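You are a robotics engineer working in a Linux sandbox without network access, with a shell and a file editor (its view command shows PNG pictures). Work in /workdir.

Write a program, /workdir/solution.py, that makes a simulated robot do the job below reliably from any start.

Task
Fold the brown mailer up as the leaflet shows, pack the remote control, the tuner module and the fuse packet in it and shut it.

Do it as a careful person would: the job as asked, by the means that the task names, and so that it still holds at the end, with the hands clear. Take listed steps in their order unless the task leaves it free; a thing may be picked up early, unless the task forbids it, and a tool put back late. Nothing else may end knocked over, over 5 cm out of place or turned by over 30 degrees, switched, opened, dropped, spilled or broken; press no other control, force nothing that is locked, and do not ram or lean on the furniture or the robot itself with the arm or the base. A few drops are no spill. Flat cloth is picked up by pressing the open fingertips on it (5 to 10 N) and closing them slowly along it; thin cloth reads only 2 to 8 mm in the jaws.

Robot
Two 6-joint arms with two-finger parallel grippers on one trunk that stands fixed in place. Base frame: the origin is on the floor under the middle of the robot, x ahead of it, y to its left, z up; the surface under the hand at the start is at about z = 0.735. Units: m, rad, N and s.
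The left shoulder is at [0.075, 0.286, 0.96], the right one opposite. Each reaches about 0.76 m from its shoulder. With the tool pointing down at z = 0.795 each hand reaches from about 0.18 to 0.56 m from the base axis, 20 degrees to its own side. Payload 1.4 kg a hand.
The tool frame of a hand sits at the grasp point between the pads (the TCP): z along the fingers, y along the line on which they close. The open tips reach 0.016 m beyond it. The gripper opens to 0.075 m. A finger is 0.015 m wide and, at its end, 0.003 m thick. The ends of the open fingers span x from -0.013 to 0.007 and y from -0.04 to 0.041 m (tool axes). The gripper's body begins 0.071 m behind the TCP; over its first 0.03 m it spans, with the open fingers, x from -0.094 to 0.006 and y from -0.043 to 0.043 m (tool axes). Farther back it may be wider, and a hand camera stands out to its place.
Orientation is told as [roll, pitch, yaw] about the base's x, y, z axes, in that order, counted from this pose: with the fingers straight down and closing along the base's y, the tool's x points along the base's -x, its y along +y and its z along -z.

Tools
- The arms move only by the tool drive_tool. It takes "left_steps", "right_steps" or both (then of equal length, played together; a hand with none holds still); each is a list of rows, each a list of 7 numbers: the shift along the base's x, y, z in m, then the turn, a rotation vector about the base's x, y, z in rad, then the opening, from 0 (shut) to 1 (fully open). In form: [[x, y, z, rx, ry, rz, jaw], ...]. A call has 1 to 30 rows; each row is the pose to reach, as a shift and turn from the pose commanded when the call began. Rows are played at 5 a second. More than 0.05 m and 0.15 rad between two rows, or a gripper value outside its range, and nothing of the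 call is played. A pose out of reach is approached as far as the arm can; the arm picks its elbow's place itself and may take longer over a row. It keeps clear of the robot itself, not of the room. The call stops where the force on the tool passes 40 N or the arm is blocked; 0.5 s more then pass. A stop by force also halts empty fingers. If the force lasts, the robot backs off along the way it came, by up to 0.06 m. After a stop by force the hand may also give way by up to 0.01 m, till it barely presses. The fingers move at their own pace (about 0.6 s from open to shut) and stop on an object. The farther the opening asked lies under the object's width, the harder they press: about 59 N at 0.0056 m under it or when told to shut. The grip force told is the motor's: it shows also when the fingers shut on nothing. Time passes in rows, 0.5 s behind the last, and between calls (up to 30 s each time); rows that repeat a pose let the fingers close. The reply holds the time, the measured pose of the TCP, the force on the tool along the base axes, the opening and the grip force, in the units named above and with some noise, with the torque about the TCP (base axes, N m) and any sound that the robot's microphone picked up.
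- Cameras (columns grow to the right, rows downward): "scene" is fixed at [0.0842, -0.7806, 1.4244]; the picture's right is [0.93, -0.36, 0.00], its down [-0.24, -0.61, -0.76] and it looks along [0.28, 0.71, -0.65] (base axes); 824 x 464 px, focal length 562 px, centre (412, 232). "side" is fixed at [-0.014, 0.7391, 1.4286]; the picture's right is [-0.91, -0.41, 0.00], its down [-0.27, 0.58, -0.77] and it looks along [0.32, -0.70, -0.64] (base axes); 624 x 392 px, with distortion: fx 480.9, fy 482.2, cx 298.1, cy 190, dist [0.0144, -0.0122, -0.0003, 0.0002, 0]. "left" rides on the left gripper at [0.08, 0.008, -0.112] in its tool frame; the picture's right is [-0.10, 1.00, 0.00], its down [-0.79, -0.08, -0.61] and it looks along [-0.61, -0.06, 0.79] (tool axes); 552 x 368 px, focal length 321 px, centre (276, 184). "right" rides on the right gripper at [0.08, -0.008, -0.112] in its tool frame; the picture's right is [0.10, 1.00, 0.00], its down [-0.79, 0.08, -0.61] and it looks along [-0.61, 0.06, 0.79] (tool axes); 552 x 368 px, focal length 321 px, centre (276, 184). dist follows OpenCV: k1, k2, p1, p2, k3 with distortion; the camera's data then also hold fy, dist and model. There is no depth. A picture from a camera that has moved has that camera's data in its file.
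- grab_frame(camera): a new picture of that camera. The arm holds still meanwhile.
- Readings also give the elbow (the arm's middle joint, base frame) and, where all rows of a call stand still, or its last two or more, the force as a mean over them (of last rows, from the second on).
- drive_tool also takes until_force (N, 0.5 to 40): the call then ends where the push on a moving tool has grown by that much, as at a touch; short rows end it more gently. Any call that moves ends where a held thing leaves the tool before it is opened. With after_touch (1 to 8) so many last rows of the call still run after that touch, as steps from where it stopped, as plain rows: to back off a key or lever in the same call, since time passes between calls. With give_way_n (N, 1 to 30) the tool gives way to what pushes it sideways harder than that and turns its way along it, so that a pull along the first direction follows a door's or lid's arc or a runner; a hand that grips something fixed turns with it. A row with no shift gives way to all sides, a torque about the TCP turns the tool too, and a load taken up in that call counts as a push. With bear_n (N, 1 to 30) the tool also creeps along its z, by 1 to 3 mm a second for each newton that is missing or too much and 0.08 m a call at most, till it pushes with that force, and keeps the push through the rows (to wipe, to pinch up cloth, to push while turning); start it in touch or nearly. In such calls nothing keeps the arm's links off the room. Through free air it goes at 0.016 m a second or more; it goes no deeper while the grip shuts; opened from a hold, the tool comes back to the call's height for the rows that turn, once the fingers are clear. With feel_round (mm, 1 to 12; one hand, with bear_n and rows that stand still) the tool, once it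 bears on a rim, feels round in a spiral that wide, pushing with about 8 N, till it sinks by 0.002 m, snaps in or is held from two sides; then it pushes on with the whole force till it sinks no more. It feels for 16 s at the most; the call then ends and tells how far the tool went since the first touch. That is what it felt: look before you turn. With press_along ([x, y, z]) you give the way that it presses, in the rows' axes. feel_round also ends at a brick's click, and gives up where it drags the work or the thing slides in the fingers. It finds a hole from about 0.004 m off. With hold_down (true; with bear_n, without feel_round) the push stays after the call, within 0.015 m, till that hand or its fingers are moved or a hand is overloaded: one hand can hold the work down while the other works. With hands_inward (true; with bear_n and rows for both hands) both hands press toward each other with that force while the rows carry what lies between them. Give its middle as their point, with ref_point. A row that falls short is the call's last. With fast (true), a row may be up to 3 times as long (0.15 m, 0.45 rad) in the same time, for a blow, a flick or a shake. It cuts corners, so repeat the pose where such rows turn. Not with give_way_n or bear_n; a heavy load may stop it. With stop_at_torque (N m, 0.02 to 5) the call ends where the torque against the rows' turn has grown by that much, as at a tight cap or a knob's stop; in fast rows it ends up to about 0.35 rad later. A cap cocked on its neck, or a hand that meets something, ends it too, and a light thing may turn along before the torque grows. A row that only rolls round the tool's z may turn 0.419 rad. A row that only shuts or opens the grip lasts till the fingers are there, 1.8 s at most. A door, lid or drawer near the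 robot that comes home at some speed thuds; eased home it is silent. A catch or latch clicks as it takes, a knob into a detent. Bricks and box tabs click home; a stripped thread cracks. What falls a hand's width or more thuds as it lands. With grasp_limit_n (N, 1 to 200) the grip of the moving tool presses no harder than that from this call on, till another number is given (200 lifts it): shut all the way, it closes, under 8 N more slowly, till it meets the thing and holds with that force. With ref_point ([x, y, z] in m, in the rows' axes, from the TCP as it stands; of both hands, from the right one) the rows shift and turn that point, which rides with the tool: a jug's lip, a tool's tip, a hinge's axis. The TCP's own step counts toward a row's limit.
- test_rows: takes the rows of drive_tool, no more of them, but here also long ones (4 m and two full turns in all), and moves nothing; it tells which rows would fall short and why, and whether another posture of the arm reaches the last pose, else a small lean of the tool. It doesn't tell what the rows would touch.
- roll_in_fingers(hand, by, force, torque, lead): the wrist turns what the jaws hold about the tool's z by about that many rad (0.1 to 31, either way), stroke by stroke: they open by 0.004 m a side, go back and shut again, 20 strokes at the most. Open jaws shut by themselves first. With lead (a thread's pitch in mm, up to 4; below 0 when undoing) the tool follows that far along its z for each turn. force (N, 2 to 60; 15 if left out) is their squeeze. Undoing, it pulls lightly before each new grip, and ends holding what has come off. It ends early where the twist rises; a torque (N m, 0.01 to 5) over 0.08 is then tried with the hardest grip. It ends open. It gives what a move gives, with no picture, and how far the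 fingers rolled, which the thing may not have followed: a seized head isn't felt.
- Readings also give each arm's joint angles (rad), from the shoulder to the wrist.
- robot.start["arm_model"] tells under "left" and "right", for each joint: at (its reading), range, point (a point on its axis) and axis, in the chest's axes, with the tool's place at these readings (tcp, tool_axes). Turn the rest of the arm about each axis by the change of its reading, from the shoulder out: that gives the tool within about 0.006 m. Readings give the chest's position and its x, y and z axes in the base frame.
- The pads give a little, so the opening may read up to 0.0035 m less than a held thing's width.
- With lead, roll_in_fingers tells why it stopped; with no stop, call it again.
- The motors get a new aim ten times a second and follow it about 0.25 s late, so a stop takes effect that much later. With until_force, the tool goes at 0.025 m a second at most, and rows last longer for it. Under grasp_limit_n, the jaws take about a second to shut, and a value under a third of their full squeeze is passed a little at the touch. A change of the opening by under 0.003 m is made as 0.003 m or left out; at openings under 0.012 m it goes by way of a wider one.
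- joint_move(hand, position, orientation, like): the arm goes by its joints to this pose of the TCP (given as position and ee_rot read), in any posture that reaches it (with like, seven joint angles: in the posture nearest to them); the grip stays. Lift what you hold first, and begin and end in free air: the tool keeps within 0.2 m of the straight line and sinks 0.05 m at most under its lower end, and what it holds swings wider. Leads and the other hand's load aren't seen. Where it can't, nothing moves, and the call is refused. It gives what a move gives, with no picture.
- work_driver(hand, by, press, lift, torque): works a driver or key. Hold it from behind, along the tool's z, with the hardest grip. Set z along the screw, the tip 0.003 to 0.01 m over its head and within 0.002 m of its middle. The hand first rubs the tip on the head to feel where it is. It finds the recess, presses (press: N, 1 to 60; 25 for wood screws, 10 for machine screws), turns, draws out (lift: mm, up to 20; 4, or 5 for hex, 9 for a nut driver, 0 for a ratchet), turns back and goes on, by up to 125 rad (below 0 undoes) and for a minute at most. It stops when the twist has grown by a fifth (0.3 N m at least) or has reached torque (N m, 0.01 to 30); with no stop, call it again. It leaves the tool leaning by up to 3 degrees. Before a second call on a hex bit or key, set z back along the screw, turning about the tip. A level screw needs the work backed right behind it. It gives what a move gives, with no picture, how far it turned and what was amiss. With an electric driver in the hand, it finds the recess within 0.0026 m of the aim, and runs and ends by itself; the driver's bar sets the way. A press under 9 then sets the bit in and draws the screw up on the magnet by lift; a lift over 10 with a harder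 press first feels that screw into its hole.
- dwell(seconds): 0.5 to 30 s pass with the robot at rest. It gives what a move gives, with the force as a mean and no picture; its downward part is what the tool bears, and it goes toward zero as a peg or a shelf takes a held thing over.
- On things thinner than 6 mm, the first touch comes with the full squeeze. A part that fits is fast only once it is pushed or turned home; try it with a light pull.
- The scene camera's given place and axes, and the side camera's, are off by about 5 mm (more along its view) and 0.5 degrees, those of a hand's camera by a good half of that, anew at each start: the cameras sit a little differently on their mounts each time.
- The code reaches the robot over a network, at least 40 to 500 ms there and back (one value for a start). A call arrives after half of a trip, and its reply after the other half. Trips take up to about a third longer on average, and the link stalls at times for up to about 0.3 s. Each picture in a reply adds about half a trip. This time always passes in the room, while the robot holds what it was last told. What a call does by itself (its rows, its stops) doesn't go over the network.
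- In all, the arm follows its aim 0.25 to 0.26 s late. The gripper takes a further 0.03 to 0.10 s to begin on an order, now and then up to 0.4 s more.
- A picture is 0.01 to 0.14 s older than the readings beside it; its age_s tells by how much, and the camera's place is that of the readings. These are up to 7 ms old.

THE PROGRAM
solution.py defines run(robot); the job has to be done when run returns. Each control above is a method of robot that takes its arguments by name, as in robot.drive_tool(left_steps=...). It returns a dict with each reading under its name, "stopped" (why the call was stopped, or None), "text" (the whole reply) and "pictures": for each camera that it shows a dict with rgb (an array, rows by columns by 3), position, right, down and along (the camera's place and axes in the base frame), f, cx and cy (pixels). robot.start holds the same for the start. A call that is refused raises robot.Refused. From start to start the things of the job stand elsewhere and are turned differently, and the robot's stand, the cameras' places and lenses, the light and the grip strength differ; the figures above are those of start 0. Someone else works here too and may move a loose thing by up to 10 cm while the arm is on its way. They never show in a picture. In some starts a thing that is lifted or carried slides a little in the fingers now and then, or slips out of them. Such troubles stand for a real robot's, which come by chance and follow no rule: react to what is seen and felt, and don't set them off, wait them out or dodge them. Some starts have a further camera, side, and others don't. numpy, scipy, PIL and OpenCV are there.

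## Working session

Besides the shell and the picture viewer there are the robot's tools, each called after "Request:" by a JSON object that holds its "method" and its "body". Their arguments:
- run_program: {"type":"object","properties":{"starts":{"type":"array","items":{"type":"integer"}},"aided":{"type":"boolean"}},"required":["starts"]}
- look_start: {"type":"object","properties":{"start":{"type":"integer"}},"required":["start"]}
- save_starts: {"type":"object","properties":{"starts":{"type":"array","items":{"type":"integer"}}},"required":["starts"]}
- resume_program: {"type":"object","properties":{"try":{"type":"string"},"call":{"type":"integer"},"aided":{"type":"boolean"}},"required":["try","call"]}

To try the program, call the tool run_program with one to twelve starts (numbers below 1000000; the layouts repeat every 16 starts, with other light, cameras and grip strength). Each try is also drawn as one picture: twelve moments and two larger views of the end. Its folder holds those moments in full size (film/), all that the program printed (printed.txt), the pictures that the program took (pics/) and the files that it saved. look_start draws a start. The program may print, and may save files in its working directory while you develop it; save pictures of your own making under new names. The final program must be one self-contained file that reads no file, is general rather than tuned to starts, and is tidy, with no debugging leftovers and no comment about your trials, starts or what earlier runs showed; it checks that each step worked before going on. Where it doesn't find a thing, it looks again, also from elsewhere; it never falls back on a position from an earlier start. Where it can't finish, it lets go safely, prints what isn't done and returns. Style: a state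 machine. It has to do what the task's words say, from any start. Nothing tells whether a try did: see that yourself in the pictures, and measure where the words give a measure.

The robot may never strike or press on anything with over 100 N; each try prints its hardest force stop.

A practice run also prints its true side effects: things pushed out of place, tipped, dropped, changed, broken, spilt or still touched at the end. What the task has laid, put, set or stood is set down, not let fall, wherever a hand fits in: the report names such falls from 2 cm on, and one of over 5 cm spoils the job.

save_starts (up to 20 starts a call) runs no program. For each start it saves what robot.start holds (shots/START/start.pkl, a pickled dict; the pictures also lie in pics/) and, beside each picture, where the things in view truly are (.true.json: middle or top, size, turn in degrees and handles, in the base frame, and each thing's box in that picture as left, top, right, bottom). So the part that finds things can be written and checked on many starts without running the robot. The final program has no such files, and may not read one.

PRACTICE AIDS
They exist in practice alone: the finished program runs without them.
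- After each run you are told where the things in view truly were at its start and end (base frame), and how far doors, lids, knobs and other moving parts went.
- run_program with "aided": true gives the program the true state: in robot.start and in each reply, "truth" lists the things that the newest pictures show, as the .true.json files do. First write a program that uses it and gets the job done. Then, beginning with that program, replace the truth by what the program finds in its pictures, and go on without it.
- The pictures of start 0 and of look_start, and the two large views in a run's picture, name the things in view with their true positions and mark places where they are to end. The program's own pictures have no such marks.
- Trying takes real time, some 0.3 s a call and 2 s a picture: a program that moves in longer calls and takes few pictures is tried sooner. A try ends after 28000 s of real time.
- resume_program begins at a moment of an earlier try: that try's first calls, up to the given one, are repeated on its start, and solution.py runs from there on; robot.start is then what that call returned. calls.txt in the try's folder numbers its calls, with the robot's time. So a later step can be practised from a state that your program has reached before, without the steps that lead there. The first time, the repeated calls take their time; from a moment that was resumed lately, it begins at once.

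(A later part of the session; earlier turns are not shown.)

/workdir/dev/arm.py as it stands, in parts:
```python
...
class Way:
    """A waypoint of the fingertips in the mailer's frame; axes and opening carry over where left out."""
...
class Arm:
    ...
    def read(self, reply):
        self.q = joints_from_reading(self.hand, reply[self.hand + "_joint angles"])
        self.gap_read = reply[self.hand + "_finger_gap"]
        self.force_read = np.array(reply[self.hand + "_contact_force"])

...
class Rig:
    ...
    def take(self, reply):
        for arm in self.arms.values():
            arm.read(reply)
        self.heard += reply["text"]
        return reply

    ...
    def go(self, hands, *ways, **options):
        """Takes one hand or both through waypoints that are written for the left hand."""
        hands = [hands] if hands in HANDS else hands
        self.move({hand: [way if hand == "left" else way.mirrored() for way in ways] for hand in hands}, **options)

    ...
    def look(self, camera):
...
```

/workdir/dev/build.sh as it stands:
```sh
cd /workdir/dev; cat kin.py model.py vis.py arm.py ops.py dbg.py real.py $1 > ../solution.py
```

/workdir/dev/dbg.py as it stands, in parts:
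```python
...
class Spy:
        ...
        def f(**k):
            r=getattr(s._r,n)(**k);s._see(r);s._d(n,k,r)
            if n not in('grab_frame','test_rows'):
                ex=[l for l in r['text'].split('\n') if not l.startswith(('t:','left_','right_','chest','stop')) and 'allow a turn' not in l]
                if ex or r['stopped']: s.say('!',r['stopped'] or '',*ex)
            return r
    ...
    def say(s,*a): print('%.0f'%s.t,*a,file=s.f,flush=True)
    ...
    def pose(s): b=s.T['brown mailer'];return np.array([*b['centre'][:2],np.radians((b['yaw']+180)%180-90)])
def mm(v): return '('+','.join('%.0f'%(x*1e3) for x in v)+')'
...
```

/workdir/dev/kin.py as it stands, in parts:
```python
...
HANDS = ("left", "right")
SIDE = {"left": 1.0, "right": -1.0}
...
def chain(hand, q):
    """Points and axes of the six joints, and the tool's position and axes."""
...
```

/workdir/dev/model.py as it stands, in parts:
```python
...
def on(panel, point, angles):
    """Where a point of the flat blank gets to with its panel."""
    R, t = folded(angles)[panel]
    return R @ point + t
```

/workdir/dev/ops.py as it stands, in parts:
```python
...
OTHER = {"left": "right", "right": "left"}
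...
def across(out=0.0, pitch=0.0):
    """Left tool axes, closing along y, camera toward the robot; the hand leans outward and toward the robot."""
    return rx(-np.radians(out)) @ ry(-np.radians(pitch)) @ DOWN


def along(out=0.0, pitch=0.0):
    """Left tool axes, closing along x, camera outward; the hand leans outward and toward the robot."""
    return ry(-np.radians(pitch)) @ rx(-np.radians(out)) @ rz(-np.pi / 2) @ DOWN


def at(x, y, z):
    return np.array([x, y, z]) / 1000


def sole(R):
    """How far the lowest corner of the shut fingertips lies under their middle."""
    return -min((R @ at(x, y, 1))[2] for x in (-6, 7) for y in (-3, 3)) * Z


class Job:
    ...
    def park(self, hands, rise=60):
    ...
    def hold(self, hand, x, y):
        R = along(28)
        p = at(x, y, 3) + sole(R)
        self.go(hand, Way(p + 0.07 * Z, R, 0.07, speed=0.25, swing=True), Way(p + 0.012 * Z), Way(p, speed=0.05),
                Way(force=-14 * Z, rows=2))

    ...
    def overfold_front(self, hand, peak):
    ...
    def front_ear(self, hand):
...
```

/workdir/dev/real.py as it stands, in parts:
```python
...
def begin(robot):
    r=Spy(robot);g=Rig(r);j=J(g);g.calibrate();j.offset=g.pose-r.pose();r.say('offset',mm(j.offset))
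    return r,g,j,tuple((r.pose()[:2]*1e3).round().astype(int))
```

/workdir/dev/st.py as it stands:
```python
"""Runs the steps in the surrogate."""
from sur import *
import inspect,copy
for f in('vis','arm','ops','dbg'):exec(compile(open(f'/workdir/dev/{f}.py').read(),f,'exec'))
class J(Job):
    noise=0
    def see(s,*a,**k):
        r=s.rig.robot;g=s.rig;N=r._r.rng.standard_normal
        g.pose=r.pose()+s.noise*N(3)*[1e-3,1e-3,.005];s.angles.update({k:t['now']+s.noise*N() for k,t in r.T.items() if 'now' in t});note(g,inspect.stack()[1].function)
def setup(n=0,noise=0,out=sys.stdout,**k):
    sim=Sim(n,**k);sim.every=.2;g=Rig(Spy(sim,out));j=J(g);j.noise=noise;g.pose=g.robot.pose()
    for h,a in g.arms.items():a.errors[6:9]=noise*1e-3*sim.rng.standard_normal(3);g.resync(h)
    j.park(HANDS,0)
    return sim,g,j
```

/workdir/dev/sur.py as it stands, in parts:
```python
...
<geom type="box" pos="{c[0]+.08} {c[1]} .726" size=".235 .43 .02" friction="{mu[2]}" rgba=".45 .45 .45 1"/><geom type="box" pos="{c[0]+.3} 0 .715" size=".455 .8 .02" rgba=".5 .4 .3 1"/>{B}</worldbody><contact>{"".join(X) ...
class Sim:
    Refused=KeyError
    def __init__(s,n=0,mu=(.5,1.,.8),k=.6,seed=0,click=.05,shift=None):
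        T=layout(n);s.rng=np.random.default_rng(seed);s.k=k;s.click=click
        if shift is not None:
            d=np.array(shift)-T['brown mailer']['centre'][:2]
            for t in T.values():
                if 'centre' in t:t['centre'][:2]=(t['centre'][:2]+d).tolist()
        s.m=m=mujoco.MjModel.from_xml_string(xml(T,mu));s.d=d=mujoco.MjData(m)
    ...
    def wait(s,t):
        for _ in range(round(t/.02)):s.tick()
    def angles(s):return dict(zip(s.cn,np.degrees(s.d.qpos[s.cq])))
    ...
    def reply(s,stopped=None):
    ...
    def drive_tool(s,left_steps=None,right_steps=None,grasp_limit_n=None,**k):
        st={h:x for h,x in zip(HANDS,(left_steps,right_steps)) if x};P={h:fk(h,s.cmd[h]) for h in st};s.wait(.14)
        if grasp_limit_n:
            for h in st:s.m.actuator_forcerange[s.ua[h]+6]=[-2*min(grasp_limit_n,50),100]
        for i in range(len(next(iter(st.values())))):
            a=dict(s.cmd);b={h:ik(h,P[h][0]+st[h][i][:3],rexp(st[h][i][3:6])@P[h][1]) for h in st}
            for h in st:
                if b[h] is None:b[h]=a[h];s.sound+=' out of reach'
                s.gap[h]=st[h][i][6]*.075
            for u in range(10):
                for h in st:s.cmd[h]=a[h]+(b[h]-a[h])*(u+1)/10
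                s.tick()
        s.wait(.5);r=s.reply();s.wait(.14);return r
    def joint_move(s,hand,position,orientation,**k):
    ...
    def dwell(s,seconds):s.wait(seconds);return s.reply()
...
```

View /workdir/runs/008_start11/film.png

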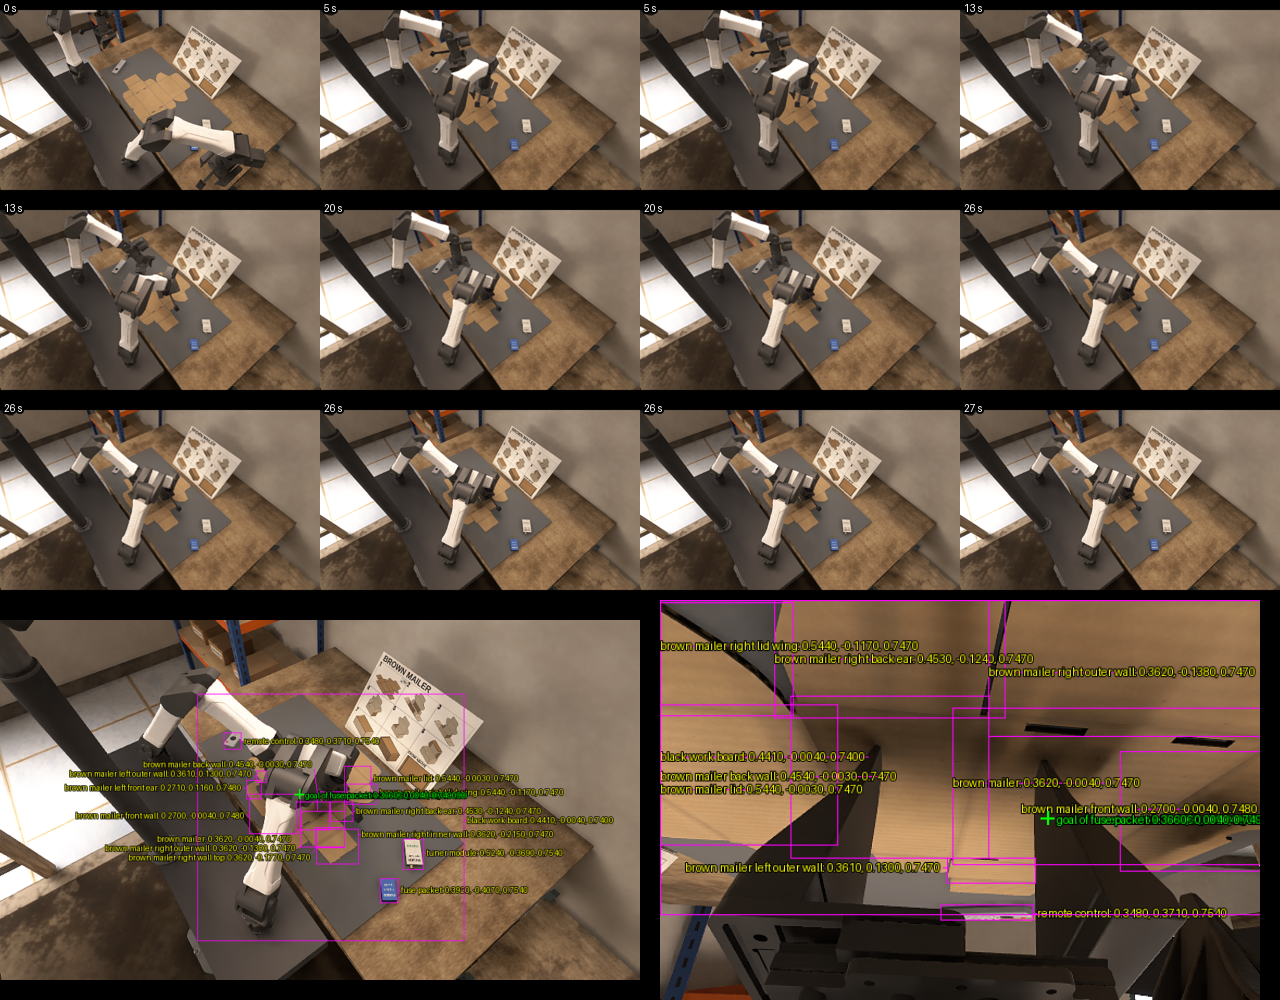

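```bash
cd /workdir
cd dev; python3 - <<'E'
s=open('sur.py').read()
s=s.replace("class Sim:",'''BALLS=np.array([(.092,0,-.128,.03),(0,.04,.005,.012),(0,-.04,.005,.012),(-.044,0,-.12,.04)]+[(x,y,-.06,.018) for x in(-.004,-.028,-.05) for y in(-.056,.056)]+[(x,y,-.086,.02) for x in(-.005,-.044,-.083) for y in(-.034,0,.034)])
def balls(h,q):
    pts,ax,p,R=chain(h,q)
    return np.vstack([BALLS[:,:3]@R.T+p,pts[4],pts[4]+.07*ax[4],pts[3],.7*pts[3]+.3*pts[2]]),np.append(BALLS[:,3],[.04,.038,.045,.045])
def clearance(cmd):
    B={h:balls(h,cmd[h]) for h in HANDS};o={}
    for h,(P,r) in B.items():o[h+'-body']=min((np.hypot(np.maximum(P[:,0]-.14,0),np.maximum(abs(P[:,2]-.825)-.03,0))-r).min(),(np.hypot(P[:,0],P[:,1])-.06-r).min())
    (P,r),(Q,t)=B.values();o['arms']=(np.linalg.norm(P[:,None]-Q,axis=2)-r[:,None]-t).min()
    return o
class Sim:''')
s=s.replace('''                s.gap[h]=st[h][i][6]*.075
''','''                s.gap[h]=st[h][i][6]*.075
            for n,c in clearance({**a,**b}).items():
                if c<min(.012,near.get(n,(1,))[0]/1e3 if n in near else 1):near[n]=(round(c*1e3),i+1)
''').replace("for h in st};s.wait(.14)","for h in st};s.wait(.14);near={}").replace("        s.wait(.5);r=s.reply()","        if near:s.touch.add(str(near))\n        s.wait(.5);r=s.reply()")
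open('sur.py','w').write(s)
s=open('ops.py').read()
s=s.replace("        R = along(28)\n        p = at(x, y, 3)","        R = along(33)\n        p = at(x, y, 3)").replace("-14 * Z","-18 * Z")
open('ops.py','w').write(s)
E
cat > exp6.py <<'E'
import traceback
def tpry(j,tag,hands,hinge,inward,length,R,down,push,top=55):
    g=j.rig;r=g.robot;H=[hands] if hands in HANDS else hands;o=[]
    def rec(): o.append(' '.join(mm((g.at(h)[0]-g.at(h,True)[0])*[1,SIDE[h],1]) for h in H))
    def edge(a): return hinge+length*(Z*np.sin(a)-inward*np.cos(a))-.002*inward+sole(R)
    st=edge(0)-.01*inward
    try:
        g.go(hands,Way(st+.035*Z,R,0,speed=.25,swing=True),Way(st+.01*Z),Way(st,force=-down*Z,speed=.05));rec()
        g.go(hands,Way(edge(0),force=down*(inward-Z),speed=.04),Way(force=push*inward-down/2*Z),Way(force=push*inward));rec()
        g.go(hands,*[Way(edge(a),force=push*(inward*np.cos(a)-Z*np.sin(a))+.7*Z,speed=.05) for a in np.radians(np.linspace(0,top,6)[1:])]);rec()
        g.go(hands,Way(edge(np.radians(top))-.015*inward),Way(edge(.6)-.02*inward))
    except Trouble as e: o.append(str(e))
    if r.p:g.look(H[0])
    r.say(tag,down,push,*o,mm(r.pose()-j.p0),r.angles())
def body(r,g,j,v):
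    j.p0=r.pose();j.park(HANDS,0)
    V=[(-12,0,2,5),(-12,0,4,7),(-22,0,4,5),(0,0,4,7),(-12,25,4,7),(-22,0,4,8),(-12,0,4,4),(-22,25,4,6)]
    H,W=('right','left') if v%2 else HANDS;k=v*3
    for hands in ([HANDS] if v<2 else (H,W)):
        if v>=2: j.hold(OTHER[hands],60,50)
        for tag,hinge,L in(('wing',at(190,87,0),.062),('ear',at(86,95,0),.051),('inner',at(0,173,0),.071)):
            a,b,down,push=V[k%8];k+=1
            if tag=='wing':b=30
            tpry(j,f'{tag} {a} {b}',hands,hinge,-Y,L,across(a,b),down,push)
        j.park(HANDS)
    j.cams=(W,);j.see()
    j.hold(H,88,60)
    a,b,down,push=[(-20,10,4,6),(-20,25,4,6),(-12,10,4,6)][v%3]
    tpry(j,f'front {a} {b}',W,at(-56.5,45,0),X,.0705,along(b,a),down,push)
    j.see();j.overfold_front(W,168);j.see()
    j.go(W,Way(at(-80,50,62)),*[Way(on("front", at(-112, 50, -3), {"front": a})) for a in(100,130,150,168)],Way(force=-8*Z,rows=3));j.see();g.take(r.dwell(seconds=4))
    j.go(W,*[Way(on("front", at(-112, 50, -3), {"front": a})) for a in(150,130,100)],Way(at(-80, 50, 62)), Way(at(-85, 110, 90)));j.see()
    j.front_ear(W)
def run(robot):
    r,g,j,key=begin(robot)
    try: body(r,g,j,[(367,-20),(361,-5),(360,5),(361,-2),(367,-70)].index(key))
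    except Trouble as e: r.say('trouble',e,[f.name for f in traceback.extract_tb(e.__traceback__)][1:-2])
E
cat > s2.py <<'E'
from st import *
exec(open('exp6.py').read())
for v,n in((0,12),(3,13),(4,14)):
    sim,g,j=setup(n);body(g.robot,g,j,v)
E
python3 s2.py; sh build.sh exp6.py
```

```text
16 wing -12 30 2 5 (-7,1,-0) (-7,1,-0) (-6,0,-0) (-6,-4,-0) (-4,8,-7) (-6,9,-11) (0,1,0) lw=19 rw=17
22 !  TOUCH {"{'arms': (7, 6)}"}
24 ear -12 0 4 7 (-4,1,-0) (-4,1,-0) (-4,2,-0) (-3,-3,-0) (-4,6,-2) (-3,6,-7) (-0,2,1) lbe=22 rbe=18
33 inner -22 0 4 5 (-3,1,-0) (-3,0,-1) (-2,1,-1) (-1,-2,-1) (-2,2,-2) (-1,1,-3) (-0,1,1) li=19 ri=18
36 body l(-1,0,-1)F(0,0,0) r(-1,0,-3)F(0,0,0) (367,-19,0) 0 
50 front -20 10 4 6 (-3,1,-0) (1,1,-1) (-2,1,-3) (0,1,2) front=22
50 body l(-4,1,-0)F(-1,1,21) r(-2,-2,-3)F(0,0,0) (367,-19,0) 0 
58 body l(-4,1,-0)F(-2,4,26) r(-3,-1,-3)F(0,0,0) (367,-19,0) 0 front=70 lfe=-12 rfe=-13
61 body l(-4,1,-0)F(1,2,21) r(-22,-2,19)F(-9,-7,31) (368,-19,-0) 0 front=138 lfe=-36 rfe=-36
68 body l(-4,1,-0)F(-1,3,25) r(-3,-1,-3)F(0,0,0) (368,-19,0) 0 front=80 lfe=-16 rfe=-16
74 front_ear l(-4,1,-0)F(-1,3,25) r(-4,-2,-3)F(0,0,0) (368,-19,0) 0 rfe=89
20 wing -12 30 4 7 (-7,1,-0) (-6,-2,-0) (-6,12,-13) (0,0,1) rw=15
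28 ear -22 0 4 5 (-3,-0,-0) (-2,-0,-1) (-2,1,-1) (0,0,1) rbe=23
37 inner 0 0 4 7 (-4,1,0) (-3,-1,-0) (-3,-6,-9) (0,0,1) ro=23 rt=-15 ri=-15
54 wing -12 30 4 7 (-7,0,-0) (-7,2,-0) (-6,12,-9) (-0,3,3) lw=17
62 ear -22 0 4 8 (-4,-1,-0) (-3,3,-1) (-3,6,-3) (-0,2,3) lbe=21
71 inner -12 0 4 4 (-4,1,-0) (-3,2,-0) (-3,2,-1) (-0,2,3) li=19
74 body l(-1,0,-1)F(0,0,0) r(-3,-1,-2)F(0,0,0) (359,-3,0) -1 
88 front -20 10 4 6 (-4,2,-0) (1,2,-1) (15,6,-9) (-1,-0,-1) front=19
88 body l(-2,1,-2)F(0,0,0) r(-4,-1,-0)F(0,-3,26) (360,-2,0) -1 
95 !  TOUCH {"{'left-body': (5, 4)}"}
95 body l(-1,0,-1)F(0,0,0) r(-3,-1,-0)F(-0,-4,26) (360,-3,0) -1 front=73 lfe=-12 rfe=-14
99 body l(-24,4,18)F(-9,8,31) r(-3,-1,-0)F(2,-2,20) (360,-3,0) -1 front=138 lfe=-35 rfe=-35
105 body l(-1,0,-1)F(0,0,0) r(-3,-1,-0)F(0,-4,26) (360,-3,0) -1 front=79 lfe=-15 rfe=-17
112 front_ear l(-1,1,-2)F(0,0,0) r(-3,-1,-0)F(-0,-4,26) (360,-3,0) -1 lfe=89
20 wing -12 30 4 7 (-7,1,-1) (-6,-2,-0) (-6,12,-13) (0,0,-1) lw=14
20 ear -22 0 4 8 the left hand does not reach (0,0,-1) 
29 inner -12 0 4 4 (-4,2,-0) (-4,-1,-0) (-4,2,-3) (0,-0,-1) lt=3 li=17
46 wing -22 30 4 6 (-7,-1,-1) (-6,0,-1) (-6,11,-9) (-0,-2,-1) rw=17
54 ear -12 0 2 5 (-3,0,-0) (-2,2,-0) (-2,7,-3) (-0,-2,-1) rbe=20
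62 inner -12 0 4 7 (-4,2,-0) (-3,1,-0) (-2,3,-3) (-0,-2,-2) ri=23
66 body l(-0,1,-1)F(0,0,0) r(-3,1,-2)F(0,0,0) (366,-69,0) 0 
79 front -20 25 4 6 (-6,4,-1) (2,2,-1) (-2,1,-3) (-1,1,4) front=21
79 body l(-5,2,-0)F(-1,1,20) r(-2,-1,-3)F(0,0,0) (366,-69,0) 0 
86 !  TOUCH {"{'right-body': (9, 5)}"}
87 body l(-4,2,-0)F(-1,1,20) r(-3,-1,-2)F(0,0,0) (367,-69,0) 0 front=71 lfe=-13 rfe=-13
90 body l(-4,2,-1)F(0,2,22) r(-23,-2,19)F(-9,-7,34) (367,-69,0) 0 front=139 lfe=-37 rfe=-37
97 body l(-4,2,-1)F(-0,2,24) r(-3,-1,-2)F(0,0,0) (367,-69,0) 0 front=80 lfe=-16 rfe=-16
103 front_ear l(-4,2,-0)F(-1,4,25) r(-4,-1,-3)F(0,0,0) (367,-69,0) 0 rfe=89
```

```bash
cd /workdir && ls dev runs && cat dev/exp6.py && wc -l dev/*.py solution.py
```

```text
dev:
arm.py
ba.py
build.sh
dbg.py
em.py
em2.py
exp1.py
exp2.py
exp3.py
exp4.py
exp5.py
exp6.py
fake.py
film.py
fit0.pkl
fit0.py
fit1.pkl
fr.py
kin.py
model.py
mos.png
mosaic.py
mot0.py
ops.py
pr.py
real.py
s1.py
s2.py
st.py
sur.py
tr.py
tr2.py
tv.py
vis.py

runs:
002_start0
003_start0
003_start8
004_start8
006_start11
006_start12
006_start13
006_start5
006_start7
006_start8
007_start0
007_start11
007_start12
007_start13
007_start5
007_start6
007_start7
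007_start8
008_start0
008_start11
008_start12
008_start5
008_start8
import traceback
def tpry(j,tag,hands,hinge,inward,length,R,down,push,top=55):
    g=j.rig;r=g.robot;H=[hands] if hands in HANDS else hands;o=[]
    def rec(): o.append(' '.join(mm((g.at(h)[0]-g.at(h,True)[0])*[1,SIDE[h],1]) for h in H))
    def edge(a): return hinge+length*(Z*np.sin(a)-inward*np.cos(a))-.002*inward+sole(R)
    st=edge(0)-.01*inward
    try:
        g.go(hands,Way(st+.035*Z,R,0,speed=.25,swing=True),Way(st+.01*Z),Way(st,force=-down*Z,speed=.05));rec()
        g.go(hands,Way(edge(0),force=down*(inward-Z),speed=.04),Way(force=push*inward-down/2*Z),Way(force=push*inward));rec()
        g.go(hands,*[Way(edge(a),force=push*(inward*np.cos(a)-Z*np.sin(a))+.7*Z,speed=.05) for a in np.radians(np.linspace(0,top,6)[1:])]);rec()
        g.go(hands,Way(edge(np.radians(top))-.015*inward),Way(edge(.6)-.02*inward))
    except Trouble as e: o.append(str(e))
    if r.p:g.look(H[0])
    r.say(tag,down,push,*o,mm(r.pose()-j.p0),r.angles())
def body(r,g,j,v):
    j.p0=r.pose();j.park(HANDS,0)
    V=[(-12,0,2,5),(-12,0,4,7),(-22,0,4,5),(0,0,4,7),(-12,25,4,7),(-22,0,4,8),(-12,0,4,4),(-22,25,4,6)]
    H,W=('right','left') if v%2 else HANDS;k=v*3
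    for hands in ([HANDS] if v<2 else (H,W)):
        if v>=2: j.hold(OTHER[hands],60,50)
        for tag,hinge,L in(('wing',at(190,87,0),.062),('ear',at(86,95,0),.051),('inner',at(0,173,0),.071)):
            a,b,down,push=V[k%8];k+=1
            if tag=='wing':b=30
            tpry(j,f'{tag} {a} {b}',hands,hinge,-Y,L,across(a,b),down,push)
        j.park(HANDS)
    j.cams=(W,);j.see()
    j.hold(H,88,60)
    a,b,down,push=[(-20,10,4,6),(-20,25,4,6),(-12,10,4,6)][v%3]
    tpry(j,f'front {a} {b}',W,at(-56.5,45,0),X,.0705,along(b,a),down,push)
    j.see();j.overfold_front(W,168);j.see()
    j.go(W,Way(at(-80,50,62)),*[Way(on("front", at(-112, 50, -3), {"front": a})) for a in(100,130,150,168)],Way(force=-8*Z,rows=3));j.see();g.take(r.dwell(seconds=4))
    j.go(W,*[Way(on("front", at(-112, 50, -3), {"front": a})) for a in(150,130,100)],Way(at(-80, 50, 62)), Way(at(-85, 110, 90)));j.see()
    j.front_ear(W)
def run(robot):
    r,g,j,key=begin(robot)
    try: body(r,g,j,[(367,-20),(361,-5),(360,5),(361,-2),(367,-70)].index(key))
    except Trouble as e: r.say('trouble',e,[f.name for f in traceback.extract_tb(e.__traceback__)][1:-2])
   247 dev/arm.py
    24 dev/ba.py
    34 dev/dbg.py
    26 dev/em.py
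    26 dev/em2.py
    47 dev/exp1.py
    34 dev/exp2.py
    52 dev/exp3.py
    64 dev/exp4.py
    38 dev/exp5.py
    37 dev/exp6.py
    15 dev/fake.py
     3 dev/film.py
    62 dev/fit0.py
    19 dev/fr.py
   101 dev/kin.py
    46 dev/model.py
    20 dev/mosaic.py
    53 dev/mot0.py
   148 dev/ops.py
    18 dev/pr.py
    13 dev/real.py
     8 dev/s1.py
     4 dev/s2.py
    14 dev/st.py
   144 dev/sur.py
    28 dev/tr.py
    19 dev/tr2.py
    17 dev/tv.py
   166 dev/vis.py
   792 solution.py
  2319 total
```

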